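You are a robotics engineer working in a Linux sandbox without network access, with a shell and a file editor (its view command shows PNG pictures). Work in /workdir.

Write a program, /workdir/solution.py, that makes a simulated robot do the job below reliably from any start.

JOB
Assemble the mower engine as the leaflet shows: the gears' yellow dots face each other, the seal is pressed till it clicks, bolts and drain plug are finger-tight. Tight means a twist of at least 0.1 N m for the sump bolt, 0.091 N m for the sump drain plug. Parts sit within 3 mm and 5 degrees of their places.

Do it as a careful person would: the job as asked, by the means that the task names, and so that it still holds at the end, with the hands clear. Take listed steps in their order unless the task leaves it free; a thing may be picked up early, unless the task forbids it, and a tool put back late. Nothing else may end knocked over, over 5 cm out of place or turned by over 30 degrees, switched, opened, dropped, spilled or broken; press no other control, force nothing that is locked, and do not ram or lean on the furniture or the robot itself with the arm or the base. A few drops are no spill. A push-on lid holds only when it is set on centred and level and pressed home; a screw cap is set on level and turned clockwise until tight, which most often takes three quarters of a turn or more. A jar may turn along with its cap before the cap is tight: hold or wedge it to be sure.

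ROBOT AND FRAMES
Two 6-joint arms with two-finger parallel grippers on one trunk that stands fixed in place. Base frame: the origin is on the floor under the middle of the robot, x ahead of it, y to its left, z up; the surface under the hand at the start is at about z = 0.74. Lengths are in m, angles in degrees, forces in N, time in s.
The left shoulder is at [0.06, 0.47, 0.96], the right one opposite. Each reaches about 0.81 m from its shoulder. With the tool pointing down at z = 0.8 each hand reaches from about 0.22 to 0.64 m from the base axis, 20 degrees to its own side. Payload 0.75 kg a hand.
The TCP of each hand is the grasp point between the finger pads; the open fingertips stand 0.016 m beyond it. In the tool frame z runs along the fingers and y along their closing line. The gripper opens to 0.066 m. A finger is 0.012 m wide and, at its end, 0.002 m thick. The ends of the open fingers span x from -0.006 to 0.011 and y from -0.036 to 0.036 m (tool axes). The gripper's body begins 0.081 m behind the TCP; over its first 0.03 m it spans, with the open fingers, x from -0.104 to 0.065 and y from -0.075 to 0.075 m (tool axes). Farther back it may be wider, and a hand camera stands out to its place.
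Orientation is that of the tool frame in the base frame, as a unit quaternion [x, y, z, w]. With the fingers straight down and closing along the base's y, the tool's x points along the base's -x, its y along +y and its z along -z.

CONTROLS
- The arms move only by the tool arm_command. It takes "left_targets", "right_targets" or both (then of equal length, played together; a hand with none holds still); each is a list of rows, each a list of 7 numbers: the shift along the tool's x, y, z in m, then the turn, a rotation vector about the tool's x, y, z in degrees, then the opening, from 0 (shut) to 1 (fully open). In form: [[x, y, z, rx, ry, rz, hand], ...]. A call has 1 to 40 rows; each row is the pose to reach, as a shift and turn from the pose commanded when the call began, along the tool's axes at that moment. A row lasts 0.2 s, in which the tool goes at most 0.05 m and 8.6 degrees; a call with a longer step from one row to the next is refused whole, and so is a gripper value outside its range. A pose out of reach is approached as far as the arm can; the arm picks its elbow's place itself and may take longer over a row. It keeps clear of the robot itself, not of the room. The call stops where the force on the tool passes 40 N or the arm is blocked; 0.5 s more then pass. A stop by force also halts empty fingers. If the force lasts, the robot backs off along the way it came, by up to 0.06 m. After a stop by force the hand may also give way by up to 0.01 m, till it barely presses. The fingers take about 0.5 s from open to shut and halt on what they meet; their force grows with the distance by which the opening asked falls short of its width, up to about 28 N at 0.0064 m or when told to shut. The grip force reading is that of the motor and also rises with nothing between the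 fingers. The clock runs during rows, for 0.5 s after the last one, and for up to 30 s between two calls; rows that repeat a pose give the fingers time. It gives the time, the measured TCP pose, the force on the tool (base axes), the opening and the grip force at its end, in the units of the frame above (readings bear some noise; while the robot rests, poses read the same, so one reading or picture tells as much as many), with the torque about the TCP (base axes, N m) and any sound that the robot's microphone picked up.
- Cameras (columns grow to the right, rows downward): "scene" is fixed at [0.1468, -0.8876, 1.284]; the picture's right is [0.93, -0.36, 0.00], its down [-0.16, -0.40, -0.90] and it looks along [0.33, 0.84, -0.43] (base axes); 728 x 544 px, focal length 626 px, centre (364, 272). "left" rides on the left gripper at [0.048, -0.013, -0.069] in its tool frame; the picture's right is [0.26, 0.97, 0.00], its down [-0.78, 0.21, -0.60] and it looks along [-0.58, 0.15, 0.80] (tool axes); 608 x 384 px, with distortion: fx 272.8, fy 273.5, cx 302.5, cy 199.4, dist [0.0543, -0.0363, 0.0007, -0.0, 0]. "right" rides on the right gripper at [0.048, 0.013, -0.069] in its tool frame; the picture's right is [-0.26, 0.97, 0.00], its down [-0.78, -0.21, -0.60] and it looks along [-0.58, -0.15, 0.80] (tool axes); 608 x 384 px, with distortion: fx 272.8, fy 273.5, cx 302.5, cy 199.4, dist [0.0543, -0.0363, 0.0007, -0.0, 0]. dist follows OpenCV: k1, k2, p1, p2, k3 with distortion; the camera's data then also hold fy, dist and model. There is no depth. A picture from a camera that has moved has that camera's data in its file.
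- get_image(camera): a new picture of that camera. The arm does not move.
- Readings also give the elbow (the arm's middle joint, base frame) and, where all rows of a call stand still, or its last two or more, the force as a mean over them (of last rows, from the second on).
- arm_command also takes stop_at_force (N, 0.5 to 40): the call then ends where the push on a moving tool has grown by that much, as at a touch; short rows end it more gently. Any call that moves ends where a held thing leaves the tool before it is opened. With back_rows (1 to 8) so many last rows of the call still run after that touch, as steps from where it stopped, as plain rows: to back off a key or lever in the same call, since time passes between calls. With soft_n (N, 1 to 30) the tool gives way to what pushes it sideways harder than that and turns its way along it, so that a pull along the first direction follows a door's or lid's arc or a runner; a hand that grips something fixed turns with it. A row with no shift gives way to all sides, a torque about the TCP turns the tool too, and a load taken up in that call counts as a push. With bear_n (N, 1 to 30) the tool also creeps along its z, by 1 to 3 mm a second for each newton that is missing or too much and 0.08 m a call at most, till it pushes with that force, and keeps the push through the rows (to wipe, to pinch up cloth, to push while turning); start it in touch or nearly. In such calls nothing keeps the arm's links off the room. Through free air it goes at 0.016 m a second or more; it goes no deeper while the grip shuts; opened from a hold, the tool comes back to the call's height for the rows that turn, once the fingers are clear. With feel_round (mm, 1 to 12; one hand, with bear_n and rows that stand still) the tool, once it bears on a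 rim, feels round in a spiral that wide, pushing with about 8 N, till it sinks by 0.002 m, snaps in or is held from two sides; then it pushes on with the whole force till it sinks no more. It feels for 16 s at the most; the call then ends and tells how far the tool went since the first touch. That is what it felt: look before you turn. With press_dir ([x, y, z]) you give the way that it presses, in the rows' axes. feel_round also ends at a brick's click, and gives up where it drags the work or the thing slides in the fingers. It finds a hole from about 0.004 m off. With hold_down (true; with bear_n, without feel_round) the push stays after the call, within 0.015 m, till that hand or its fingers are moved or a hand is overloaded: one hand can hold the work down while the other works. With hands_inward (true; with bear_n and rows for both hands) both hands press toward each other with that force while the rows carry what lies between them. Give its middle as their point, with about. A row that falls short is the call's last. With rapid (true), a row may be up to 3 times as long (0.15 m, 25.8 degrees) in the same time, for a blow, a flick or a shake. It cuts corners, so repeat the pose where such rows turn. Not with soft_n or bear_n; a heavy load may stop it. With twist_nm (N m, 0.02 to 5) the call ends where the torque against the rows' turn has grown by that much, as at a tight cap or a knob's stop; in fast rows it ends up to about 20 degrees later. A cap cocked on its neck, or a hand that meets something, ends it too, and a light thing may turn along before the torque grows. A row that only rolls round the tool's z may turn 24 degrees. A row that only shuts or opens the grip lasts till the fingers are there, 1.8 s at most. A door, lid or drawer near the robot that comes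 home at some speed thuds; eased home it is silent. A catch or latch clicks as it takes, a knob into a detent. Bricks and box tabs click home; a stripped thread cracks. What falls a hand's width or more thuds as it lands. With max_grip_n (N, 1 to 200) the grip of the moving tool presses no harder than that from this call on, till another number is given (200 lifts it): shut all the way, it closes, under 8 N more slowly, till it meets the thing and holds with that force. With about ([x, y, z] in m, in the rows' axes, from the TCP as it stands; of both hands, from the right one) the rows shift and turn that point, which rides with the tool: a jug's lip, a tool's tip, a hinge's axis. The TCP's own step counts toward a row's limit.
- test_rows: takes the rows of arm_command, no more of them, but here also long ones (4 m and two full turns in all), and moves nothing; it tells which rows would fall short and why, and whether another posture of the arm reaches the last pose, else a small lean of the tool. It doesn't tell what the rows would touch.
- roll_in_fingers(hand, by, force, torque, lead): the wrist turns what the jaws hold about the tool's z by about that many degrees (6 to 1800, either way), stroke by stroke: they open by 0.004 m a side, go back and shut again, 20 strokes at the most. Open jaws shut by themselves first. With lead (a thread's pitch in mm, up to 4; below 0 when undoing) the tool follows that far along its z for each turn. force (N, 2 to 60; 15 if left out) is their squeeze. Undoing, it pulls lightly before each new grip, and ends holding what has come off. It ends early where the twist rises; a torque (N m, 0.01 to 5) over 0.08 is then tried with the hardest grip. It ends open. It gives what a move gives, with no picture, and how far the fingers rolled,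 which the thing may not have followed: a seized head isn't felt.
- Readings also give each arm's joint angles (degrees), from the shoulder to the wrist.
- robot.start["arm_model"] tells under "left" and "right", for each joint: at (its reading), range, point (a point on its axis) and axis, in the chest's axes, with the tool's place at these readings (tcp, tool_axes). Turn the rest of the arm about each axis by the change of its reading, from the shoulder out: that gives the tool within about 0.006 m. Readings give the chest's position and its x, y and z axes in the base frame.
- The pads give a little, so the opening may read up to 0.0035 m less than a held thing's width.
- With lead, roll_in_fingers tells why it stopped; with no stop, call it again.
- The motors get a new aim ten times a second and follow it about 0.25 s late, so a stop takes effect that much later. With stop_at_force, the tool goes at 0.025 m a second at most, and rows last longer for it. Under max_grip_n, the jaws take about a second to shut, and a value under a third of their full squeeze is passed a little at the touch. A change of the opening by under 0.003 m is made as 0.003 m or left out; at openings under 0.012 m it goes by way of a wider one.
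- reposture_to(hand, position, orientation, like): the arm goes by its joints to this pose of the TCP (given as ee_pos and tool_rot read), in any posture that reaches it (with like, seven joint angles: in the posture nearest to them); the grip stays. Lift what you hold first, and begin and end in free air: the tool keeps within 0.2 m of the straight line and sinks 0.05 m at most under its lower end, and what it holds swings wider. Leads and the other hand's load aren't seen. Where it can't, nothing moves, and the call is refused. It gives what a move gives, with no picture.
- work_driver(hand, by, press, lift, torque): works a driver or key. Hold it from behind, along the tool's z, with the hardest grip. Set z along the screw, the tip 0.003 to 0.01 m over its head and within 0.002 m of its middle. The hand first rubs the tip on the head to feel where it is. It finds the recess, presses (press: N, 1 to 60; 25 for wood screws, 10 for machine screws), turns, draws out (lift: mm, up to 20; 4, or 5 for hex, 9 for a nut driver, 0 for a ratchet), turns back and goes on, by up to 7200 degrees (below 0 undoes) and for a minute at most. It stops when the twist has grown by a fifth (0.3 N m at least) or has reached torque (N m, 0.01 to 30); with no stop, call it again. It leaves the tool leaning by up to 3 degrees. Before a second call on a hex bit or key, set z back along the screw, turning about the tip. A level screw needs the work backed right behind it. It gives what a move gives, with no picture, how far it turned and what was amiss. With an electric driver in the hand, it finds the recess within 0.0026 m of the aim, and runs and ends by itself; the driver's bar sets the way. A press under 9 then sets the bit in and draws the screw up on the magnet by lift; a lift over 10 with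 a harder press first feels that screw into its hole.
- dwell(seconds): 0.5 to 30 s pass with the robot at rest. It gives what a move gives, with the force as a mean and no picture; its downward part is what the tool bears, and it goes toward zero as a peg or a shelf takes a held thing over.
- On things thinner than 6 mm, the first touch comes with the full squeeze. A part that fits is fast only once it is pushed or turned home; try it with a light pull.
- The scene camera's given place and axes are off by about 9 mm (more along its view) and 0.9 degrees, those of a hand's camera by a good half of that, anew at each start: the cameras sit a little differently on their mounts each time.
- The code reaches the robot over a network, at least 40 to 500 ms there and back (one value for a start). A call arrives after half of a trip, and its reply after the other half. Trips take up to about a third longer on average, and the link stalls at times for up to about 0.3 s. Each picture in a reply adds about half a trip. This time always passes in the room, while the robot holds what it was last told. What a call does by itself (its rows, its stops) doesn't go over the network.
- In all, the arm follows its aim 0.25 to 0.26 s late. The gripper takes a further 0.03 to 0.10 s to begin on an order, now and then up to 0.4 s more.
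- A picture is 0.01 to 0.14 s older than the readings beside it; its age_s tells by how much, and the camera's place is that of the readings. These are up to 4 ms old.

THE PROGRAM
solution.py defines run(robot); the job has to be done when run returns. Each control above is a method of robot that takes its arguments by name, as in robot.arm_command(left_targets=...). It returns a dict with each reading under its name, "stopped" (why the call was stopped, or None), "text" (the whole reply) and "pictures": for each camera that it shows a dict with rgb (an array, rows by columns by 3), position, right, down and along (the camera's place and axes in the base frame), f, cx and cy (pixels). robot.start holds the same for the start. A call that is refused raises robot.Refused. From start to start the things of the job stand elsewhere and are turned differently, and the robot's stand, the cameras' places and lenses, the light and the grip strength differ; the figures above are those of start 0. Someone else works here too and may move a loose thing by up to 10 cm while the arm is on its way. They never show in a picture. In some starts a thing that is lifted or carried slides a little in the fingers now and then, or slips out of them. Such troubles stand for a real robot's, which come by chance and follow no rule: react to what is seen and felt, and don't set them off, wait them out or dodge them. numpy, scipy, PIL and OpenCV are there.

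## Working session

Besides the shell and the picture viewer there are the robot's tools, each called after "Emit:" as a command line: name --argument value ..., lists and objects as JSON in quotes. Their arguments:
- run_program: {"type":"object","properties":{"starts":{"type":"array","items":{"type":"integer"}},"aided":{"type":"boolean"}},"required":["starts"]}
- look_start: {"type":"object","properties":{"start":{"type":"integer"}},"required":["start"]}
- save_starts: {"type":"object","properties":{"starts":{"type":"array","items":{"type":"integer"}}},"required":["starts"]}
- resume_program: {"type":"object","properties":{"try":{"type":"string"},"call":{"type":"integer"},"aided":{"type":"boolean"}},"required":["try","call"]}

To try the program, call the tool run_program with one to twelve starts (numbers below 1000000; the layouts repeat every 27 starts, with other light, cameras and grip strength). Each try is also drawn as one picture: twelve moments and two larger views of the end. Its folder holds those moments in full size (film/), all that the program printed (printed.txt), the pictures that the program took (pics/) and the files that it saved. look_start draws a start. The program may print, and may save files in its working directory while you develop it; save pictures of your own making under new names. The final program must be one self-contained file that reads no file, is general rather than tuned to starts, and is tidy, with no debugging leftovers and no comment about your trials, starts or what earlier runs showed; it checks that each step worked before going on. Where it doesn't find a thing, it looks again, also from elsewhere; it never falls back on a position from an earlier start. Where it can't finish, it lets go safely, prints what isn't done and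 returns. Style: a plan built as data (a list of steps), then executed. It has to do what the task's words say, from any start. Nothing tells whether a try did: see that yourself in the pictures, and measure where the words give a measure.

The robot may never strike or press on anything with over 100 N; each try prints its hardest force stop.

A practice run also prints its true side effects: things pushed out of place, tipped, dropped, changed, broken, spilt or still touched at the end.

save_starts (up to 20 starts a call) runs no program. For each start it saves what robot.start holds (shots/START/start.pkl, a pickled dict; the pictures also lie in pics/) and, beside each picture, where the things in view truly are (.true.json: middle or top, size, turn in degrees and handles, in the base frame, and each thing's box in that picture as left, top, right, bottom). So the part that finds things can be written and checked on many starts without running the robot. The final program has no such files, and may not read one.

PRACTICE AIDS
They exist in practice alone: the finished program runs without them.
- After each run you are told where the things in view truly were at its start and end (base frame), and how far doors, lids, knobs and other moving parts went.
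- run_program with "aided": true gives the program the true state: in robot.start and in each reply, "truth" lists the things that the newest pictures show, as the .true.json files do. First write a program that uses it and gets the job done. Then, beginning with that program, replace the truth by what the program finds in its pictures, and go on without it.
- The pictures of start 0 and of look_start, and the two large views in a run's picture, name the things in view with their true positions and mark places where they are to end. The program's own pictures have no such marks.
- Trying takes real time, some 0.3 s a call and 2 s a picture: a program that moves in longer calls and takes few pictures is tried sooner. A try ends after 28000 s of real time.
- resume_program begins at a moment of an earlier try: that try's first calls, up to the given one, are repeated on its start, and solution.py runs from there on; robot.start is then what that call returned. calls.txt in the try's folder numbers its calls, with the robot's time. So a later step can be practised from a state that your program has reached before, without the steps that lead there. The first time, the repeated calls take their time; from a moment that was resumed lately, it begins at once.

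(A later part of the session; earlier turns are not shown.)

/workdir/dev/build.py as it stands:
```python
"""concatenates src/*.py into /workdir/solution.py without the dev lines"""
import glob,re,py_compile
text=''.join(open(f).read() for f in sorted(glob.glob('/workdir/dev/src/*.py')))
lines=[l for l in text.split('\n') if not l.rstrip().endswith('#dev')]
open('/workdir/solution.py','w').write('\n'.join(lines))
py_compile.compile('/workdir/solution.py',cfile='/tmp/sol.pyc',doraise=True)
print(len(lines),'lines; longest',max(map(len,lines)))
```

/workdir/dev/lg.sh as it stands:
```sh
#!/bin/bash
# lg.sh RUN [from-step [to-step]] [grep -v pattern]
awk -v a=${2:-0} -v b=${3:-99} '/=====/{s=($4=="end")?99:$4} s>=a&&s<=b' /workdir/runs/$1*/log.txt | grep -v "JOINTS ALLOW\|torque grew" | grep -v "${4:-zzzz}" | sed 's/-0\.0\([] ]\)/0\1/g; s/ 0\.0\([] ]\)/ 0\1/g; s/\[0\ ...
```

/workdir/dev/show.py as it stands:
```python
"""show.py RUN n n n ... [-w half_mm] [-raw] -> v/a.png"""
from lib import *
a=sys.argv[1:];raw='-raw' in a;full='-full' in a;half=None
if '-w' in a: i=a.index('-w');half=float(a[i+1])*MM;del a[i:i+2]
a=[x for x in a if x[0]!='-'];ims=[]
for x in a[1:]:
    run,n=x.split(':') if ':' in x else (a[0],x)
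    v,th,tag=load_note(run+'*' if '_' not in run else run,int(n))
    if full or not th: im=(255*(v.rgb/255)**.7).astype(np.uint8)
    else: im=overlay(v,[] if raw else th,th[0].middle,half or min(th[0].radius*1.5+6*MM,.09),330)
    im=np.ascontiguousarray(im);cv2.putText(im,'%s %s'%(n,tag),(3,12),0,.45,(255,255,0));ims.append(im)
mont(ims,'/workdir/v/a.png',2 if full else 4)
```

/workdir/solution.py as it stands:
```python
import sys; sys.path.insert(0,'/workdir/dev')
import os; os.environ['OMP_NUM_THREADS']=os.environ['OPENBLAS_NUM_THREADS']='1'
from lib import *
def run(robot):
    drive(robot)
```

Emit:
run_program --starts '[3,6,12,4]' --aided true

```text
start 3: the program ran to its end; ended at 3672 s after 1979 calls; force stops 0; side effects: en gasket broken; picture: runs/040_start3/film.png
truly, at the start (base frame, m): timing gear middle [0.431, -0.2, 0.747], turned -153.0 degrees; camshaft middle [0.643, -0.378, 0.778], turned 62.0 degrees; governor gear middle [0.609, -0.122, 0.749], turned 91.0 degrees; governor sleeve middle [0.516, -0.434, 0.749], turned 118.0 degrees; thrust washer middle [0.43, -0.125, 0.741], turned -10.0 degrees; ball bearing middle [0.534, 0.173, 0.746], turned -38.0 degrees; dowel pin middle [0.559, -0.444, 0.75], turned 126.0 degrees; dowel pin middle [0.401, -0.267, 0.75], turned -92.0 degrees; sump gasket middle [0.377, 0.305, 0.755], turned -84.0 degrees; sump cover middle [0.664, 0.33, 0.76], turned -114.0 degrees; drive pulley middle [0.327, -0.439, 0.751], turned 175.0 degrees; oil seal middle [0.317, -0.353, 0.744], turned -114.0 degrees; sump drain plug middle [0.337, -0.234, 0.75], turned 18.0 degrees; sump bolt middle [0.427, -0.329, 0.746], turned -43.0 degrees; sump bolt middle [0.452, 0.155, 0.746],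 turned -86.0 degrees; sump bolt middle [0.357, -0.162, 0.747], turned -169.0 degrees
truly, at the end (base frame, m): sump cover middle [0.447, 0.014, 0.832], turned -90.0 degrees; drive pulley middle [0.327, -0.439, 0.751], turned 175.0 degrees; oil seal middle [0.317, -0.353, 0.744], turned -114.0 degrees; sump drain plug middle [0.337, -0.234, 0.75], turned 18.0 degrees; sump bolt middle [0.377, -0.046, 0.823], turned -151.0 degrees; sump bolt middle [0.399, 0.072, 0.823], turned 144.0 degrees; gasket rest middle [0.378, 0.3, 0.747], turned -84.0 degrees; washer rest middle [0.435, -0.385, 0.746], turned -90.0 degrees; bolt rack middle [0.527, -0.275, 0.756], turned -90.0 degrees
Trouble: the right arm was stopped on its way.
Trouble: the cover does not go in.
Trouble: the bolt does not go in.
Trouble: the left arm is held up.
Trouble: the bolt does not show in its place.
Trouble: no hand can bring the bolt to its place.
Trouble: the bolt is not where it was.
Trouble: the bolt is not to be seen.
Trouble: the bolt is not where it was.
failed 13 bolt the bolt could not be fitted

start 6: the program ran to its end; ended at 1261 s after 643 calls; force stops 0; side effects: none; picture: runs/040_start6/film.png
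truly, at the start (base frame, m): timing gear middle [0.278, -0.077, 0.747], turned 128.0 degrees; camshaft middle [0.482, -0.058, 0.778], turned 109.0 degrees; governor gear middle [0.384, -0.101, 0.749], turned -48.0 degrees; governor sleeve middle [0.339, -0.381, 0.749], turned 82.0 degrees; thrust washer middle [0.352, -0.274, 0.741], turned 156.0 degrees; ball bearing middle [0.264, 0.163, 0.746], turned -12.0 degrees; dowel pin middle [0.531, -0.411, 0.75], turned -6.0 degrees; dowel pin middle [0.573, -0.027, 0.75], turned 175.0 degrees; sump gasket middle [0.377, 0.357, 0.755], turned -62.0 degrees; sump cover middle [0.604, 0.337, 0.76], turned -173.0 degrees; drive pulley middle [0.29, -0.349, 0.751], turned 88.0 degrees; oil seal middle [0.703, -0.325, 0.744], turned 109.0 degrees; sump drain plug middle [0.48, -0.41, 0.75], turned 68.0 degrees; sump bolt middle [0.359, -0.421, 0.746], turned -147.0 degrees; sump bolt middle [0.485, -0.364, 0.746], turned -140.0 degrees; sump bolt middle [0.263, -0.151, 0.747], turned -120.0 degrees
truly, at the end (base frame, m): timing gear middle [0.395, 0.086, 0.809], turned -65.0 degrees; camshaft middle [0.42, 0.032, 0.804], turned -65.0 degrees; governor gear middle [0.358, 0.037, 0.812], turned -154.0 degrees; governor sleeve middle [0.358, 0.037, 0.823], turned -80.0 degrees; thrust washer middle [0.396, 0.085, 0.856], turned 74.0 degrees; ball bearing middle [0.264, 0.163, 0.746], turned -12.0 degrees; dowel pin middle [0.531, -0.411, 0.75], turned -6.0 degrees; dowel pin middle [0.573, -0.027, 0.75], turned 175.0 degrees; sump gasket middle [0.377, 0.357, 0.755], turned -62.0 degrees; sump cover middle [0.604, 0.337, 0.76], turned -173.0 degrees; drive pulley middle [0.29, -0.349, 0.751], turned 88.0 degrees;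 oil seal middle [0.703, -0.325, 0.744], turned 109.0 degrees; sump drain plug middle [0.48, -0.41, 0.75], turned 68.0 degrees; sump bolt middle [0.359, -0.421, 0.746], turned -147.0 degrees; sump bolt middle [0.485, -0.364, 0.746], turned -140.0 degrees; sump bolt middle [0.263, -0.151, 0.747], turned -120.0 degrees
Trouble: the right arm does not reach.
Trouble: the right arm is held up.
Trouble: the washer is not to be seen.
Trouble: the washer is not to be seen.
Trouble: the washer is not to be seen.
Trouble: the washer is not to be seen.
failed 4 washer the washer could not be fitted

start 12: the program ran to its end; ended at 417 s after 308 calls; force stops 3, the hardest at 47 N; side effects: none; picture: runs/040_start12/film.png
truly, at the start (base frame, m): timing gear middle [0.315, 0.076, 0.747], turned -104.0 degrees; camshaft middle [0.451, -0.193, 0.769], turned 39.0 degrees; governor gear middle [0.592, -0.532, 0.749], turned 99.0 degrees; governor sleeve middle [0.362, -0.273, 0.749], turned -64.0 degrees; thrust washer middle [0.34, -0.193, 0.741], turned 47.0 degrees; ball bearing middle [0.619, -0.267, 0.746], turned -174.0 degrees; dowel pin middle [0.313, -0.14, 0.75], turned -167.0 degrees; dowel pin middle [0.664, -0.342, 0.75], turned -42.0 degrees; sump gasket middle [0.46, 0.202, 0.755], turned -75.0 degrees; sump cover middle [0.685, 0.273, 0.76], turned -79.0 degrees; drive pulley middle [0.322, -0.38, 0.751], turned -141.0 degrees; oil seal middle [0.309, -0.054, 0.744], turned 150.0 degrees; sump drain plug middle [0.619, -0.143, 0.75], turned 101.0 degrees; sump bolt middle [0.602, -0.333, 0.746], turned 17.0 degrees; sump bolt middle [0.671, -0.399, 0.747], turned 60.0 degrees; sump bolt middle [0.406, -0.315, 0.747], turned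 87.0 degrees
truly, at the end (base frame, m): timing gear middle [0.445, -0.015, 0.809], turned -65.0 degrees; camshaft middle [0.47, -0.068, 0.804], turned -71.0 degrees; governor gear middle [0.409, -0.062, 0.812], turned -149.0 degrees; governor sleeve middle [0.409, -0.063, 0.823], turned -38.0 degrees; thrust washer middle [0.445, -0.015, 0.817], turned -100.0 degrees; ball bearing middle [0.445, -0.015, 0.827], turned -114.0 degrees; dowel pin middle [0.313, -0.14, 0.75], turned -167.0 degrees; dowel pin middle [0.664, -0.342, 0.75], turned -42.0 degrees; sump gasket middle [0.46, 0.202, 0.755], turned -75.0 degrees; sump cover middle [0.685, 0.273, 0.76], turned -79.0 degrees; drive pulley middle [0.322, -0.38, 0.751], turned -141.0 degrees; oil seal middle [0.309, -0.054, 0.744], turned 150.0 degrees; sump drain plug middle [0.619, -0.143, 0.75], turned 101.0 degrees; sump bolt middle [0.602, -0.333, 0.746], turned 17.0 degrees; sump bolt middle [0.671, -0.399, 0.747], turned 60.0 degrees; sump bolt middle [0.406, -0.315, 0.747], turned 87.0 degrees
Trouble: the bearing does not go home.
Trouble: the right arm was stopped on its way.
Trouble: the right arm was stopped on its way.
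Trouble: the right arm was stopped on its way.
Trouble: the right arm was stopped on its way.
failed 5 bearing the bearing could not be fitted

start 4: the program ran to its end; ended at 1637 s after 949 calls; force stops 0; side effects: en bolt1 on the floor; picture: runs/040_start4/film.png
truly, at the start (base frame, m): timing gear middle [0.26, -0.108, 0.747], turned 165.0 degrees; camshaft middle [0.522, -0.57, 0.778], turned 16.0 degrees; governor gear middle [0.314, -0.467, 0.749], turned 124.0 degrees; governor sleeve middle [0.291, -0.554, 0.749], turned 112.0 degrees; thrust washer middle [0.389, -0.548, 0.741], turned 93.0 degrees; ball bearing middle [0.345, -0.343, 0.746], turned -87.0 degrees; dowel pin middle [0.264, -0.176, 0.75], turned 145.0 degrees; dowel pin middle [0.262, -0.252, 0.75], turned 12.0 degrees; sump gasket middle [0.339, 0.195, 0.755], turned -99.0 degrees; sump cover middle [0.558, 0.199, 0.76], turned -98.0 degrees; drive pulley middle [0.38, -0.256, 0.751], turned 173.0 degrees; oil seal middle [0.302, -0.233, 0.744], turned 6.0 degrees; sump drain plug middle [0.54, -0.153, 0.75], turned -6.0 degrees; sump bolt middle [0.46, 0.04, 0.746], turned 87.0 degrees; sump bolt middle [0.415, -0.332, 0.746], turned 117.0 degrees; sump bolt middle [0.594, -0.446, 0.747], turned -59.0 degrees
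truly, at the end (base frame, m): sump gasket middle [0.397, -0.085, 0.813], turned -90.0 degrees; sump cover middle [0.397, -0.085, 0.834], turned -90.0 degrees; drive pulley middle [0.38, -0.256, 0.751], turned 173.0 degrees; oil seal middle [0.302, -0.233, 0.744], turned 6.0 degrees; sump drain plug middle [0.54, -0.153, 0.75], turned -6.0 degrees; sump bolt middle [0.348, -0.028, 0.825], turned 158.0 degrees; sump bolt middle [0.457, -0.157, 0.825], turned 154.0 degrees; sump bolt middle [0.447, -0.037, 0.825], turned 170.0 degrees; washer rest middle [0.385, -0.485, 0.746], turned -90.0 degrees; bolt rack middle [0.477, -0.375, 0.756], turned -90.0 degrees; gasket rest middle [0.339, 0.19, 0.747], turned -99.0 degrees
Trouble: the bolt is not where it was.
Trouble: the bolt is not where it was.
Trouble: no hand can bring the bolt to its place.
Trouble: no hand can bring the bolt to its place.
Trouble: no hand can bring the bolt to its place.
failed 13 bolt the bolt could not be fitted
```

```bash
cd /workdir/dev
W=130 ./lg.sh 040_start6 1 4 'measure\|recognise\|haul\|at grip' | head -60; echo; W=130 ./lg.sh 040_start12 1 5 'measure\|recognise\|haul\|at grip' | head -90
```

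```text
41 ===== 1 camshaft
41 pick camshaft right 9.46 H(54,0,0) 30.00
53 shut 13.40 33.30 [0.2 0 0.1 0 0 0.1]
55 slid? 0.43 1.24 [-2.3 0.1 -0.4 -0.2 0 0]
61 down [0.9 -0.5 0.2 -0.2 -0.2 0]
65 pick camshaft right 3.57 H(54,0,0) 20.00
72 shut 13.40 33.00 [-0.8 0 0.1 0.1 -0.4 -0.2]
86 over mouth [0.1 0.3 1.4 -0.5 0.2 0.1] #18
87 sunk 4.90 [-1.2 -0.8 0.2 -0.8 0.8 -0.1] [-3.8 -4.9 -1.3]
88 bear 12 11.97 [1.0 0.8 0 -0.2 -0.3 -0.2] [-0.4 0 11.5]
89 bear 12 12.04 [1.7 1.0 0 -0.1 -0.3 -0.1] [-2.2 -3.0 10.6]
100 over mouth [-0.2 0.3 -1.1 -0.5 0.2 0.1] #20
101 sunk 4.68 [-1.3 -2.3 0.2 -1.0 0.8 0] [3.4 3.9 4.8]
102 bear 12 12.26 [1.9 0.6 0 -0.1 -0.3 0.3] [-2.7 -3.8 8.3]
115 over mouth [0.7 0.4 -1.1 -0.8 0.7 -0.2] #22
116 sunk 4.61 [1.1 -1.2 0.1 -0.8 0.2 0] [-6.7 -8.5 -2.3]
117 bear 12 0.54 [4.2 2.0 -0.1 0.6 -1.3 0.3] [0 1.1 1.9]
118 bear 12 -1.18 [2.5 1.1 -0.1 0.1 -0.7 0.1] [-4.8 -5.6 8.6]
119 seated -1.18 [2.5 1.1 -0.1 0.1 -0.7 0.1] [-4.8 -5.6 8.6] #23
123 gauge camshaft [0.1 0.1 0.1 -0.1 0 -0.1] 1.35 #24
123 ===== 2 governor gear
123 pick governor gear right 2.19 H(1.5,0,0) 0.00
135 shut 41.80 32.80 [0.4 0 -1.7 0 0.2 -0.3]
139 slid? 1.00 1.38 [-0.1 0 3.5 0.1 4.1 0.2]
139 TROUBLE the right arm does not reach
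143 down [-1.0 -1.3 0 -0.1 0.1 0]
217 found
217 pick governor gear right 2.19 H(1.5,0,0) 0.00
225 shut 41.80 32.80 [0 0 -0.3 0 -0.1 0.1]
232 over mouth [-0.3 -0.1 -0.4 -0.2 0.1 -0.1] #34
233 sunk -3.97 [0.8 0 0 0.1 -0.1 -0.2] [-4.0 -5.7 0.7]
234 sunk -5.31 [0.6 0.1 0 0 -0.1 -0.2] [2.7 4.5 1.2]
236 seated 1.24 [0.2 -0.2 0 -0.2 0 -0.1] [1.2 3.9 10.7] #35
240 gauge governor gear [-0.1 -0.1 0.7 0 -0.1 0.3] 1.54 #36
240 ===== 3 sleeve
240 pick sleeve right 0.83 H(9.5,0,0) 0.00
249 shut 10.70 32.70 [-0.3 0 -0.5 0 -0.3 0.2]
253 slid? 0.86 1.04 [-4.0 0.1 9.2 0.1 -19.5 0.1]
266 over mouth [-0.7 0.4 -1.2 0 0.2 0.3] #41
267 sunk -3.78 [0.2 -0.2 0 -0.1 0.1 -0.2] [-0.1 0 4.0]
268 sunk 4.17 [-0.6 -1.5 0.1 -0.4 0.4 -0.3] [-3.3 -5.0 9.9]
270 slid? 0.90 0.90 [-0.7 0.1 0.3 0.1 0.6 0]
280 over mouth [0.3 0.2 -0.7 -0.1 -0.2 0] #43
281 sunk -3.73 [-0.4 -0.7 0 0.1 0.1 -0.3] [-1.2 -2.5 4.2]
282 sunk 3.76 [-2.1 -2.1 0.1 -0.5 0.6 -0.3] [-0.8 -2.3 10.3]
294 over mouth [1.0 0.5 0.3 -0.7 1.0 -0.1] #45
295 sunk -4.50 [1.5 1.3 0 0.2 0.1 -0.3] [-2.1 -4.2 0.6]
296 sunk -3.23 [-0.4 -1.1 0 0 0.1 0.2] [-2.7 -4.6 1.2]
297 seated -2.23 [-0.4 -0.5 0 0 0.1 0.2] [-2.7 -4.6 1.2] #46
301 gauge sleeve [-0.1 -0.2 0 0 0.0 0] 1.06 #47
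301 ===== 4 washer
301 pick washer right 1.59 H(-0.5,0,0) 20.00
307 shut 33.60 32.70 [0.3 0 0.7 0.1 -0.1 -0.2]
309 slid? 0.86 0.86 [-2.2 -0.2 0.7 0 -3.8 0.1]
320 over mouth [-0.6 0.1 -0.6 -0.4 0 0.1] #52
321 sunk -2.83 [-0.5 0.4 0.1 -0.3 0.4 -0.3] [5.8 8.7 0.1]
322 sunk -5.42 [0.2 0.4 0 0 -0.1 0.1] [-4.5 -5.0 -0.3]
331 over mouth [0.1 0 0.3 -0.1 0 -0.1] #53
332 sunk 3.20 [-0.5 -0.8 0.1 -0.8 0.3 -0.1] [6.1 7.4 2.8]
345 over mouth [-0.6 0.5 -0.3 0 0.0 0.2] #55

45 ===== 1 camshaft
45 pick camshaft right 6.74 H(54,0,0) 50.35
52 shut 13.40 30.70 [-0.6 0 -0.5 0 -0.2 0.1]
67 over mouth [0.2 0 -1.1 0 0 -0.1] #13
68 sunk 5.30 [-2.1 -0.5 0 -0.5 0.6 0] [-2.8 -2.8 4.6]
69 bear 12 13.09 [-0.5 0.1 0 -0.1 0.1 0.1] [-4.6 -3.4 7.1]
79 over mouth [0.7 0.3 0.7 0 0.5 -0.1] #15
80 sunk 4.61 [-0.6 0.1 0 -0.3 0.6 0.1] [-0.8 -1.1 3.2]
81 bear 12 2.01 [2.1 1.0 0 0.5 -0.5 -0.1] [-4.2 -2.7 -2.4]
82 sunk -1.09 [0.3 0.2 0 0.0 0 0.1] [3.2 2.8 5.0]
83 seated -0.09 [0.3 0.2 0 0.0 0 0.1] [3.2 2.8 5.0] #16
87 gauge camshaft [0.8 -0.1 0.4 0.1 0.2 3.9] 1.35 #17
93 shut 13.40 31.30 [-0.6 0.3 0.7 -0.3 -0.1 0.3]
95 seated -0.03 [-0.2 0.4 0 0.0 0 0.3] [9.5 8.1 -3.5] #19
99 gauge camshaft [0.1 0.4 -1.0 0 0.1 4.4] 0.80 #20
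107 shut 13.40 30.70 [0.2 0.1 -1.2 0 0.2 -3.5]
109 seated -0.27 [-0.1 0.6 0 -0.1 0.1 -0.2] [3.6 2.6 1.0] #22
113 gauge camshaft [0.3 0 -0.3 0.1 -0.1 -2.2] 0.75 #23
113 ===== 2 governor gear
113 pick governor gear right 0.99 H(1.5,0,0) 10.00
121 shut 41.70 31.10 [-0.5 0 -0.6 0 -0.2 -0.2]
129 over mouth [0 0 0.8 0 0.2 0] #28
130 sunk 5.98 [-0.4 -0.5 0 -0.3 0.4 0] [-5.6 -7.4 17.1]
144 over mouth [-0.1 -0.5 1.2 0.9 -0.5 -0.2] #30
145 sunk 4.86 [-0.6 -0.8 0 0 0.3 -0.2] [-5.4 -5.8 17.8]
149 over mouth [0 0 1.2 -0.1 -0.4 -0.3] #32
150 sunk -4.57 [1.0 -0.3 0 0.1 -0.1 -0.3] [-0.3 -0.5 2.2]
151 sunk -3.88 [1.1 -0.3 0 0.4 0.1 -0.2] [0.4 -0.5 0.8]
153 seated 0.65 [1.1 -0.1 0 0.1 0.1 0] [-5.0 -5.5 12.6] #33
157 gauge governor gear [0.1 0.1 -0.2 -0.1 -0.2 -1.0] 1.30 #34
157 ===== 3 sleeve
157 pick sleeve right 0.67 H(9.5,0,0) 0.00
163 shut 10.90 30.90 [-0.3 0 -1.0 0 0 -0.1]
171 over mouth [-0.3 -0.3 0.1 0 0.2 0] #39
172 sunk -3.62 [0.3 -0.2 0 0 0.1 0] [-0.4 -0.4 2.2]
173 sunk -0.65 [0.3 0 0 -0.1 0.2 0] [-1.8 -2.0 8.7]
174 seated 0.35 [0.3 0 0 -0.1 0.2 0] [-1.8 -2.0 8.7] #40
178 gauge sleeve [0.2 -0.2 0 -0.2 0.1 0] 1.06 #41
178 ===== 4 washer
178 pick washer right 0.41 H(-0.5,0,0) 10.00
189 shut 33.60 31.50 [0.6 0 1.2 0 0.3 -0.3]
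197 over mouth [-0.2 -0.1 0.5 0 0 0.1] #46
198 sunk -0.54 [-0.2 0.1 0 -0.1 0.2 -0.1] [5.4 6.7 -0.1]
199 sunk -4.48 [0.3 0.5 0 0.1 -0.1 0.2] [-0.8 -1.7 1.6]
202 over mouth [-0.1 -0.1 -0.9 0 -0.2 0.1] #47
203 sunk -2.79 [-0.6 1.3 0 -0.1 0 0.2] [-0.4 -0.5 2.4]
204 sunk -2.86 [-0.7 0.7 0 -0.2 0 0.3] [1.2 1.5 2.0]
206 seated -1.29 [-0.7 0.6 0 0.0 0.2 0.3] [1.2 0.8 1.9] #48
210 gauge washer [0.3 0.2 1.7 0 0.0 0] 0.94 #49
210 ===== 5 bearing
210 pick bearing right 0.45 H(3,0,0) 10.00
220 shut 42.30 31.30 [-1.7 0 0 0 -0.6 0.1]
222 slid? 0.88 0.89 [0 -0.1 0.1 0 -1.1 0]
232 over mouth [-0.3 0.3 0.6 0.2 -0.1 -0.1] #54
233 sunk -1.50 [-1.4 -0.4 0 -0.1 0.2 -0.2] [6.6 8.1 0.4]
234 sunk 1.89 [-1.3 -1.1 0 -0.4 0.3 -0.4] [2.8 2.6 1.6]
235 bear 12 41.74 [0.7 2.1 -0.1 1.7 -0.3 -0.3] [2.9 4.1 2.9]
239 over mouth [-0.1 0.2 0.4 0.4 -0.2 0.1] #55
240 sunk 0.94 [-1.1 0.3 0 -0.3 0.2 0.2] [7.0 5.8 3.4]
241 bear 12 35.24 [-0.8 0.9 -0.1 0.6 0.2 -0.1] [-1.6 -1.9 12.8]
242 sunk 4.24 [-1.3 0.1 0 -0.2 0.3 -0.2] [-0.8 -2.6 15.1]
243 bear 12 33.14 [-1.2 0.7 0 0.3 0.3 -0.2] [-2.8 -1.8 15.1]
244 bear 12 33.11 [-1.2 0.7 0 0.3 0.3 -0.2] [0.2 0.1 16.7]
245 bear 18 30.27 [-0.9 0.7 -0.1 0.8 0.5 -0.4] [-2.0 -1.6 21.0]
247 bear 12 10.08 [-0.6 -2.1 0 0.3 0.5 -0.3] [9.4 11.0 10.2]
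248 bear 12 8.50 [-0.8 -1.6 0 0.4 0.6 -0.2] [6.8 7.3 12.2]
249 bear 12 7.36 [-0.7 -1.6 0 0.4 0.6 -0.2] [5.2 7.0 13.4]
250 bear 12 6.44 [-0.8 -1.3 0 0.4 0.6 -0.2] [4.7 6.0 14.3]
251 bear 12 5.73 [-0.8 -1.2 0 0.4 0.6 -0.1] [4.8 5.7 14.5]
252 bear 12 -0.46 [-0.7 0 -0.1 0.8 0.3 -0.1] [3.1 5.4 11.3]
253 seated -0.46 [-0.7 0 -0.1 0.8 0.3 -0.1] [3.1 5.4 11.3] #56
257 gauge bearing [-0.1 0.8 28.2 -0.3 0.1 0] 0.97 #57
263 shut 42.00 30.80 [0 0 -0.3 -0.1 -0.1 0.2]
265 bear 12 16.16 [-0.4 -4.2 0 -0.4 1.2 -0.5] [3.8 5.1 12.8]
266 bear 12 15.94 [-0.6 -4.1 0 -0.3 1.0 -0.4] [1.7 4.3 13.5]
267 bear 18 13.44 [-0.6 -2.8 0 0.3 1.0 -0.5] [6.3 7.6 18.2]
268 bear 18 13.11 [-0.6 -2.7 0 0.3 1.1 -0.6] [4.4 6.7 17.7]
269 bear 24 -5.04 [-1.6 5.1 -0.2 2.1 0.1 -0.1] [0.8 2.6 15.3]
270 seated -5.04 [-1.6 5.1 -0.2 2.1 0.1 -0.1] [0.8 2.6 15.3] #59
274 gauge bearing [0.3 0.4 25.5 -0.2 0.2 0] 0.97 #60
284 shut 42.00 31.00 [0.2 0 1.0 0 -0.6 0]
286 bear 12 20.15 [-0.6 -1.9 0 -0.2 0.9 -0.2] [-0.3 2.1 14.2]
287 bear 18 19.97 [-0.5 -2.0 0 0.1 0.9 -0.2] [2.7 3.6 20.6]
288 bear 24 19.75 [-0.7 -1.8 0 0.4 1.2 -0.4] [-0.4 2.9 24.9]
289 bear 30 9.88 [-0.6 -1.7 -0.1 1.2 1.2 -0.6] [1.9 4.7 24.4]
290 bear 30 -0.59 [-0.7 -1.7 -0.1 1.4 1.1 -1.0] [6.4 10.8 24.3]
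291 seated -0.59 [-0.7 -1.7 -0.1 1.4 1.1 -1.0] [6.4 10.8 24.3] #62
295 gauge bearing [0.2 0.5 3.4 -0.1 0.1 0] 1.08 #63
301 shut 42.00 30.90 [0.5 0 1.2 0 0.3 -0.2]
301 TROUBLE the bearing does not go home
```

```bash
cd /workdir/dev; W=130 ./lg.sh 040_start6 4 4 'recognise\|haul\|at grip' | sed -n 14,50p; echo; W=170 ./lg.sh 040_start12 5 5 'haul\|at grip' | tail -14 | cut -c1-200;  OMP_NUM_THREADS=1 python show.py 040_start12 17 20 23 53 56 57 59 63
```

```text
346 sunk 2.82 [-0.4 -0.6 0 -0.2 0.4 0.1] [-3.5 -5.6 7.5]
348 measure washer [-0.2 0 -0.4 0.1 -2.8 -0.1] 1.04 33.60 #56
357 over mouth [0.6 -0.6 0.5 0.9 0.7 0.2] #57
358 sunk 0.78 [-0.1 -1.8 0.1 -0.5 0 0.2] [-1.4 -3.3 9.2]
360 slid? 0.84 1.00 [-1.6 -0.1 0.6 0.1 -16.4 0.1]
360 measure washer [-1.6 -0.1 0.6 0.1 -16.4 0.1] 1.00 33.80 #58
361 STOPPED stopped in row 2 (right hand): the held thing left the tool; the commanded pose is now the measured one
361 TROUBLE the right arm is held up
433 stock washer [0.4 -0.3 0.7] 0.08
433 found
433 TROUBLE the washer is not to be seen
503 found
503 TROUBLE the washer is not to be seen
573 found
573 TROUBLE the washer is not to be seen
643 found
643 TROUBLE the washer is not to be seen
643 FAIL Traceback (most recent call last):
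File "/workdir/dev/lib.py", line 112, in drive
try: S.carry_out(i,PLAN[i])
~~~~~~~~~~~^^^^^^^^^^^
File "/workdir/dev/src/j_shop.py", line 426, in carry_out
raise Trouble('the %s could not be fitted' % step.kind)
lib.Trouble: the washer could not be fitted


304 STOPPED stopped in row 7 (right hand): the force on the tool passed its limit at 47 N (the readings are from after the stop); the commanded pose is now the measured o
304 TROUBLE the right arm was stopped on its way
306 STOPPED stopped in row 8 (right hand): the force on the tool passed its limit at 45 N (the readings are from after the stop); the commanded pose is now the measured o
306 TROUBLE the right arm was stopped on its way
308 STOPPED stopped in row 6 (right hand): the force on the tool passed its limit at 44 N (the readings are from after the stop); the commanded pose is now the measured o
308 TROUBLE the right arm was stopped on its way
308 FAIL Traceback (most recent call last):
File "/workdir/dev/lib.py", line 112, in drive
try: S.carry_out(i,PLAN[i])
~~~~~~~~~~~^^^^^^^^^^^
File "/workdir/dev/src/j_shop.py", line 426, in carry_out
raise Trouble('the %s could not be fitted' % step.kind)
lib.Trouble: the bearing could not be fitted
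```

View /workdir/v/a.png

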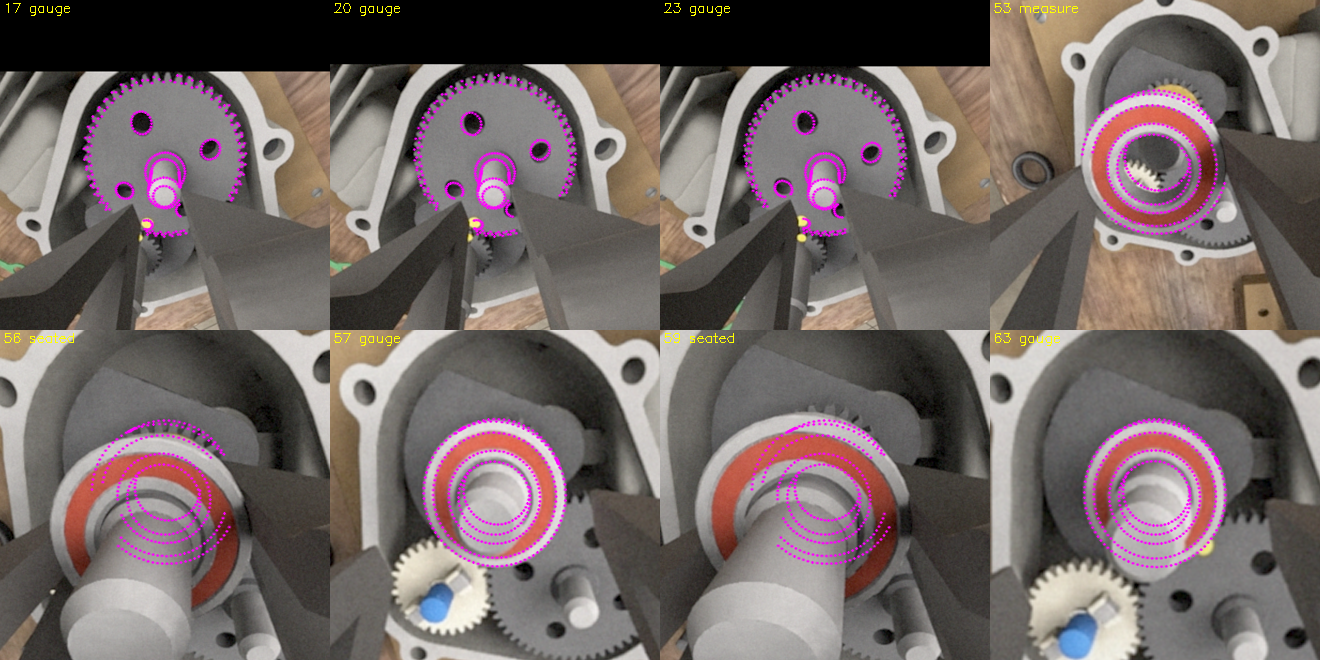

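```bash
cd /workdir/dev; W=125 ./lg.sh 040_start3 8 9 'recognise\|at grip\|haul' | cut -c1-125 | head -75; grep -c haul ../runs/040_start3/log.txt; W=125 ./lg.sh 040_start4 8 8 'recognise\|at grip\|haul'
```

```text
471 ===== 8 gasket
471 pick gasket left 0.41 H(-1.5,0,0) 0.16
485 shut 18.00 3.60 [-0.2 0 0.4 0 -0.2 -0.1]
487 slid? 0.37 0.85 [-4.2 -0.1 0.6 -0.3 -0.6 4.5]
487 measure gasket [-4.2 -0.1 0.6 -0.3 -0.6 4.5] 0.85 18.00 #82
489 measure gasket [0.1 -0.2 -0.1 0 0.2 0] 0.83 18.00 #83
495 over mouth [-0.2 -0.2 0 -0.1 -0.1 0.4] #84
496 STOPPED stopped in row 6 (left hand): the held thing left the tool; the commanded pose is now the measured one
496 sunk -3.80 [0.9 -1.3 -0.1 0 -0.1 0.1] [-3.1 2.0 0.3]
497 seated -1.80 [0.9 -1.3 -0.1 0 -0.1 0.1] [-3.1 2.0 0.3] #85
501 gauge gasket [0.4 -0.2 -2.8 -0.3 0 -0.4] 0.68 #86
501 ===== 9 cover
501 pick cover left 4.37 H(27,0,0) 20.00
518 shut 45.80 33.00 [-0.3 0 0.5 0 0.7 -0.1]
559 measure cover [0.7 0.1 -0.1 -0.2 -0.8 0] 0.91 45.80 #89
562 measure cover [0 0 -0.1 0 -0.1 0] 0.95 45.80 #90
569 over mouth [-0.2 0.2 0.8 0.1 0.3 0.2] #91
570 sunk -1.69 [-0.3 0.5 0.1 0.3 0.3 0] [0.7 0.4 -2.7]
571 sunk -2.22 [-0.7 1.1 0.1 0.1 0.3 0.2] [1.2 -1.0 -2.6]
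578 over mouth [0.1 0.1 0.4 -0.2 -0.1 0.1] #92
579 sunk -1.05 [-1.3 1.4 0 0 0.3 0.2] [-0.1 0.8 -2.6]
580 sunk -2.55 [-0.8 0.5 0 0.0 0.3 0.1] [0.5 -1.2 -2.7]
584 over mouth [-0.3 0.1 0.1 -0.2 0.1 0.1] #93
585 sunk 0.89 [-0.5 0.5 0.1 0.3 0.5 0] [0.7 -0.8 -0.1]
586 bear 12 10.95 [-0.5 0.2 0 0.5 -0.1 0.1] [3.1 -1.9 9.5]
587 bear 18 10.64 [-0.7 0.2 0 0.3 -0.4 0.1] [0.9 0.2 15.5]
589 measure cover [0 -0.2 -0.1 0.3 0 -0.1] 0.94 45.80 #94
593 over mouth [-0.4 0.6 0.4 -0.4 -0.2 0.2] #95
594 sunk 0.67 [-1.3 0.6 0.1 0 0.6 0.3] [-2.9 2.8 7.2]
595 bear 12 10.79 [-0.3 0.5 0 0 -0.1 0.5] [2.7 -2.4 7.6]
596 bear 18 10.49 [-0.5 0.6 0 0.1 -0.4 0.5] [-0.1 1.8 16.1]
597 sunk 7.32 [-1.8 1.2 0.1 0.3 0.7 0.4] [-7.0 6.4 13.3]
598 bear 12 9.91 [-0.9 1.0 0 0.1 0 0.6] [4.3 -2.0 9.0]
599 bear 18 9.72 [-1.1 1.1 0 0.2 0 0.7] [4.5 -4.6 16.4]
601 measure cover [-0.1 0 -1.1 0.2 0.5 0] 0.93 45.80 #96
605 over mouth [0.2 -0.4 0.3 0.1 0.3 0.1] #97
606 sunk 0.79 [-1.2 0.5 0 0.3 0.2 -0.3] [-7.9 9.8 -0.8]
607 bear 12 10.90 [-1.0 0.4 0 0.3 0.1 -0.1] [5.9 -6.8 10.4]
608 bear 18 10.86 [-0.3 0 0 0.3 -0.1 0.3] [3.1 -2.0 15.9]
610 measure cover [-0.1 0 -0.1 0.1 -0.2 -0.1] 0.94 45.80 #98
615 over mouth [-0.2 0.9 -0.8 -0.7 -0.1 -0.1] #99
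616 sunk 0.37 [-0.9 1.7 0 0 0.1 -0.2] [-2.7 1.2 9.2]
617 bear 12 10.90 [-0.4 1.7 0 0 0 0.2] [2.6 -5.1 13.6]
618 bear 18 10.78 [0 1.2 0 0.1 -0.2 0.5] [5.1 -4.7 17.2]
620 measure cover [0 0.1 -0.1 -0.1 -0.1 -0.1] 0.94 45.80 #100
632 over mouth [-1.3 0.1 0 0.3 -0.6 0.1] #101
633 sunk 0.71 [-2.1 0.6 0.1 0.1 0.5 0] [-2.8 3.2 2.9]
634 bear 12 11.20 [-1.8 0.5 0 0.2 0.3 0.2] [4.9 -5.0 10.6]
635 bear 18 10.86 [-1.4 0.1 0 0.1 -0.3 0.3] [7.0 -4.4 13.2]
637 measure cover [0.1 0 0 0.1 0.2 -0.1] 0.91 45.80 #102
639 over mouth [0 0.4 -0.3 -0.3 0.1 -0.3] #103
640 sunk 0.64 [0.1 0.5 0 0.1 0.2 -0.1] [-5.0 5.5 2.8]
641 bear 12 10.98 [0.5 0.4 0 0.1 -0.1 0.4] [3.9 -2.8 10.3]
642 bear 18 10.85 [0.6 0.1 0 0.1 -0.2 0.4] [2.9 -3.2 18.4]
644 measure cover [0.1 0 0 0 0.1 0] 0.95 45.80 #104
662 over mouth [-0.6 1.5 -2.1 -0.2 0.7 -0.3] #105
663 sunk 0.59 [-1.3 1.6 0.1 0.1 0.7 0.2] [-0.2 -2.0 3.9]
664 bear 12 10.92 [-0.8 1.2 0 0.2 0 0.8] [2.5 -2.9 7.2]
665 bear 18 10.84 [-1.0 1.3 0 0.2 0 0.8] [3.0 -3.2 15.9]
667 measure cover [-0.1 0 0 0.1 -0.1 -0.1] 0.94 45.80 #106
676 over mouth [-0.9 -0.6 -0.4 0 -0.5 0.5] #107
677 sunk 0.59 [-1.6 -0.2 0 0.1 0.1 0] [-2.4 2.5 0.4]
678 bear 12 10.82 [-1.5 -0.1 0 0.1 0.1 0.2] [4.1 -4.8 11.0]
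679 bear 18 10.85 [-1.2 -0.7 0 0 -0.2 0.5] [1.8 -0.2 15.6]
679 TROUBLE the cover does not go in
682 measure cover [0 0.1 0 0 0.1 -0.1] 0.89 45.80 #108
687 down [-2.1 -0.5 -3.6 -0.1 0.5 -0.2]
761 found
761 pick cover left 4.37 H(27,0,0) 20.12
775 shut 45.80 32.80 [-0.1 0 -0.7 0.1 -0.4 -0.3]
813 measure cover [0.5 0.4 -0.1 -0.5 -0.9 -0.2] 0.92 45.80 #111
816 measure cover [0 0 0 -0.1 -0.1 0] 0.94 45.80 #112
820 over mouth [0.2 -0.1 0.1 0.4 -0.1 -0.1] #113
821 sunk -6.59 [0.2 -3.2 0 -0.6 0 -0.2] [-3.5 5.1 -4.7]
822 sunk -5.53 [-0.1 -2.6 -0.1 -0.5 -0.2 -0.2] [-2.9 4.8 -4.7]
82
226 ===== 8 gasket
226 pick gasket left 0.41 H(-1.5,0,0) 0.24
233 shut 17.90 3.30 [0.5 0 -1.1 0 0.1 -0.2]
235 slid? 0.37 0.91 [-4.5 -0.1 -0.3 -0.1 -0.2 4.3]
235 measure gasket [-4.5 -0.1 -0.3 -0.1 -0.2 4.3] 0.91 17.90 #62
237 measure gasket [-0.1 -0.1 0.3 0.2 -0.5 0] 0.93 17.90 #63
243 over mouth [-0.1 -0.4 0.4 0.3 -0.3 0.3] #64
244 sunk -1.23 [-1.4 0.5 0.2 0.4 0 -0.1] [-1.9 3.5 1.1]
245 seated 0.77 [-1.4 0.5 0.2 0.4 0 -0.1] [-1.9 3.5 1.1] #65
249 gauge gasket [-0.4 0.5 0.3 -0.1 0.1 0.2] 0.98 #66
```

```bash
cd /workdir/dev; OMP_NUM_THREADS=1 python show.py 040_start3 82 84 85 86 -full; cp ../v/a.png ../v/b.png; W=125 ./lg.sh 040_start3 9 9 'recognise\|at grip\|haul\|measure' | tail -12;  W=125 ./lg.sh 040_start4 9 9 'recognise\|at grip\|haul\|measure' | tail -12; sed -n 155,243p src/e_shapes.py
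```

```text
820 over mouth [0.2 -0.1 0.1 0.4 -0.1 -0.1] #113
821 sunk -6.59 [0.2 -3.2 0 -0.6 0 -0.2] [-3.5 5.1 -4.7]
822 sunk -5.53 [-0.1 -2.6 -0.1 -0.5 -0.2 -0.2] [-2.9 4.8 -4.7]
831 over mouth [0.2 -0.2 -0.3 -0.2 0.1 0.2] #114
832 sunk -4.12 [0.1 -1.1 0.1 -0.1 0.4 0] [-2.0 2.5 -2.6]
833 sunk -1.78 [0 0.2 0.1 0.2 0.4 0.2] [1.0 -2.5 -2.5]
838 over mouth [0.2 0.3 -1.2 -0.1 0.3 0] #115
839 sunk -1.71 [-0.4 -0.1 0.1 0.1 0.5 0.2] [-0.6 0.2 -3.2]
840 sunk -1.86 [-0.1 0.2 0.1 0.2 0.4 0.1] [1.6 -1.1 -2.6]
841 bear 12 -1.22 [-0.3 0.2 0 0.3 0.1 -0.1] [4.0 -2.6 5.3]
842 seated -1.22 [-0.3 0.2 0 0.3 0.1 -0.1] [4.0 -2.6 5.3] #116
846 gauge cover [-0.1 0 -1.3 0 0.1 0.1] 1.04 #117
275 sunk -0.13 [-1.1 -0.7 0 0.2 0.2 0.2] [-1.4 1.3 -3.0]
276 sunk -1.89 [0 -2.0 0 -0.1 0.2 0.3] [-4.5 7.7 -5.6]
287 over mouth [-0.1 0.1 -2.5 0.2 0.1 -0.1] #72
288 sunk 0.67 [-0.5 -0.2 0 0.4 0.5 0.2] [0.8 -2.9 -3.0]
289 bear 12 25.55 [0.6 -3.2 0 -0.9 -0.4 0] [-2.8 4.3 3.2]
309 over mouth [-1.7 0.3 -3.3 0.5 -0.6 0] #73
310 sunk 4.03 [-1.2 -0.5 0 0.3 0 -0.2] [-1.3 3.5 4.5]
311 bear 12 8.54 [-0.1 -1.1 0 -0.3 0 -0.2] [2.4 -5.3 0.2]
312 sunk 3.56 [-0.6 -0.5 0 0 0.1 0.1] [-2.2 4.3 -0.3]
313 bear 12 0.07 [0 -1.7 0 -0.2 -0.2 0.2] [4.9 -6.0 1.5]
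314 seated 0.07 [0 -1.7 0 -0.2 -0.2 0.2] [4.9 -6.0 1.5] #74
318 gauge cover [-0.2 0.5 0.4 -0.1 0 0.1] 0.96 #75
    return circle(across_flats / np.sqrt(3), count=6)


# The engine's frame stands on the bench under the crank, with x toward the cylinder.
CAM_AT, GOVERNOR_AT, PLUG_AT = (24.25, -53.3), (-37.1, -47.3), (-46.25, -19.45)
DOWELS_AT = [(6.8, 59.1), (-4.2, -99.8)]
BOLTS_AT = [(-46.1, 37.45), (60.8, -92.35), (52.85, 27.5), (-56.8, -79.15)]
WALL = [(0, 0, 55), (*CAM_AT, 49), (*GOVERNOR_AT, 32.5)]
RIM = 71.7


def flange(z0, z1, hollow, shown='top'):
    shape = Shape(165 if z0 else 112).prism(belt(WALL, 3.35), z0, z1, belt(WALL, -3.35) if hollow else None, shown)
    for at in DOWELS_AT + BOLTS_AT:
        shape.prism(circle(9.5, at, 60), z0, z1, shown=shown)
    return shape


def crankcase():
    shape = flange(16, RIM, True).prism(box(-93, 99, -127, 81), 0, 16, shown='').prism(belt(WALL, 0), 16, 20, shown='')
    shape.prism(box(57, 156, -26, 26), 20, 66, shown='').prism(box(87, 154, -44, 44), 0, 71, shown='')
    shape.prism(belt([(-3, 0, 38), (22, 0, 18)], 0), 20, 58, shown='')
    shape.lathe([(0, 58), (15, 58), (15, 61.6), (11, 61.6), (11, 117.9), (9, 119.9), (9, 142.9), (6.9, 146), (0, 146)])
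    shape.lathe(tube(7.15, 12.2, 20, 39), CAM_AT)
    shape.lathe([(0, 20), (8, 20), (8, 62.8), (3, 62.8), (3, 84.5), (2, 86.5), (0, 86.5)], GOVERNOR_AT)
    for at in DOWELS_AT + BOLTS_AT:
        shape.bore(5.2 if at in DOWELS_AT else 4.25, at, RIM, 58)
    return shape.done()


def gasket():
    shape = flange(0, 1.8, True)
    for at in DOWELS_AT + BOLTS_AT:
        shape.bore(5.6 if at in DOWELS_AT else 4.8, at, 1.8)
    return shape.done()


def cover():
    shape = flange(0, 24.7, False, 'top foot').lathe(tube(0, 10, 24.7, 32.6), CAM_AT).lathe(tube(0, 11.3, 24.7, 30.3), PLUG_AT)
    shape.lathe([(0, 24.7), (23, 24.7), (23, 40.2), (18.3, 40.2), (17.7, 34.5), (0, 34.5)])
    for at in BOLTS_AT:
        shape.bore(4.47, at, 24.7)
    return shape.bore(11.4, (0, 0), 34.5).bore(6.15, PLUG_AT, 30.3).done()


def camshaft():
    shape = Shape(43).lathe([(0, 0), (4.7, 0), (7, 3), (7, 14), (0, 14)]).lathe(tube(0, 9, 14, 37), shown=False)
    shape.lathe(tube(0, 39, 37, 47), shown=False).line(teeth(52, 39, 0.5), 47).line(circle(3.3, (34, 0)), 47)
    shape.lathe([(0, 47), (10, 47), (10, 49.5), (7, 49.5), (7, 73), (4.7, 76), (0, 76)])
    for at in circle(24.5, count=4, phase=np.pi / 4):
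        shape.bore(4.6, at, 47, 46)
    return shape.done()


def governor():
    shape = Shape(26).lathe(tube(3.2, 22.5, 0, 8), shown=False).line(teeth(30, 22.5), 8).lathe(tube(3.2, 6.3, 8, 10.6))
    return shape.prism(box(9, 18.5, -5, 5), 8, 19).prism(box(-18.5, -9, -5, 5), 8, 19).done()


def leaflet():
    shape = Shape(215).prism(box(0, 193, -210, 210), 0, 2)
    for x in range(8, 150, 4):
        within = shape.covered(box(x - 6, x + 4, -210, 210))
        shape.top[within] = x * 1.73
    return shape.done()


def rack():
    shape = Shape(132).prism(box(-37.5, 37.5, -128, 128), 0, 16).prism(box(5.5, 37.5, -33, 128), 16, 32).bore(7.5, (0, -94.5), 16, 5)
    for y in (5, 47, 89):
        shape.bore(5.7, (-20.5, y), 16, 5)
    for y in (-16, 26, 68, 110):
        shape.bore(4.5, (20, y), 32, 5)
    return shape.done()


def stand(length, span, height, plate):
    shape = Shape(length / 2 + 5).prism(box(-plate / 2, plate / 2, -span / 2, span / 2), 0, 3, shown='')
    for y in (-span / 2, span / 2):
        shape.prism(box(-length / 2, length / 2, y - 3.5, y + 3.5), 0, height)
    return shape.done()


def shapes():
    return {
        'leaflet': leaflet(), 'rack': rack(), 'gasket stand': stand(170, 64, 13.3, 55), 'washer stand': stand(28.5, 26, 11, 28.5),
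        'crankcase': crankcase(), 'gasket': gasket(), 'cover': cover(), 'camshaft': camshaft(), 'governor gear': governor(),
        'timing gear': Shape(23).lathe(tube(11.2, 19.5, 0, 14), shown=False).line(teeth(26, 19.5), 14)
                                .bore(11.2, (0, 0), 14).line(circle(2.7, (16.6, 0)), 14).done(),
```

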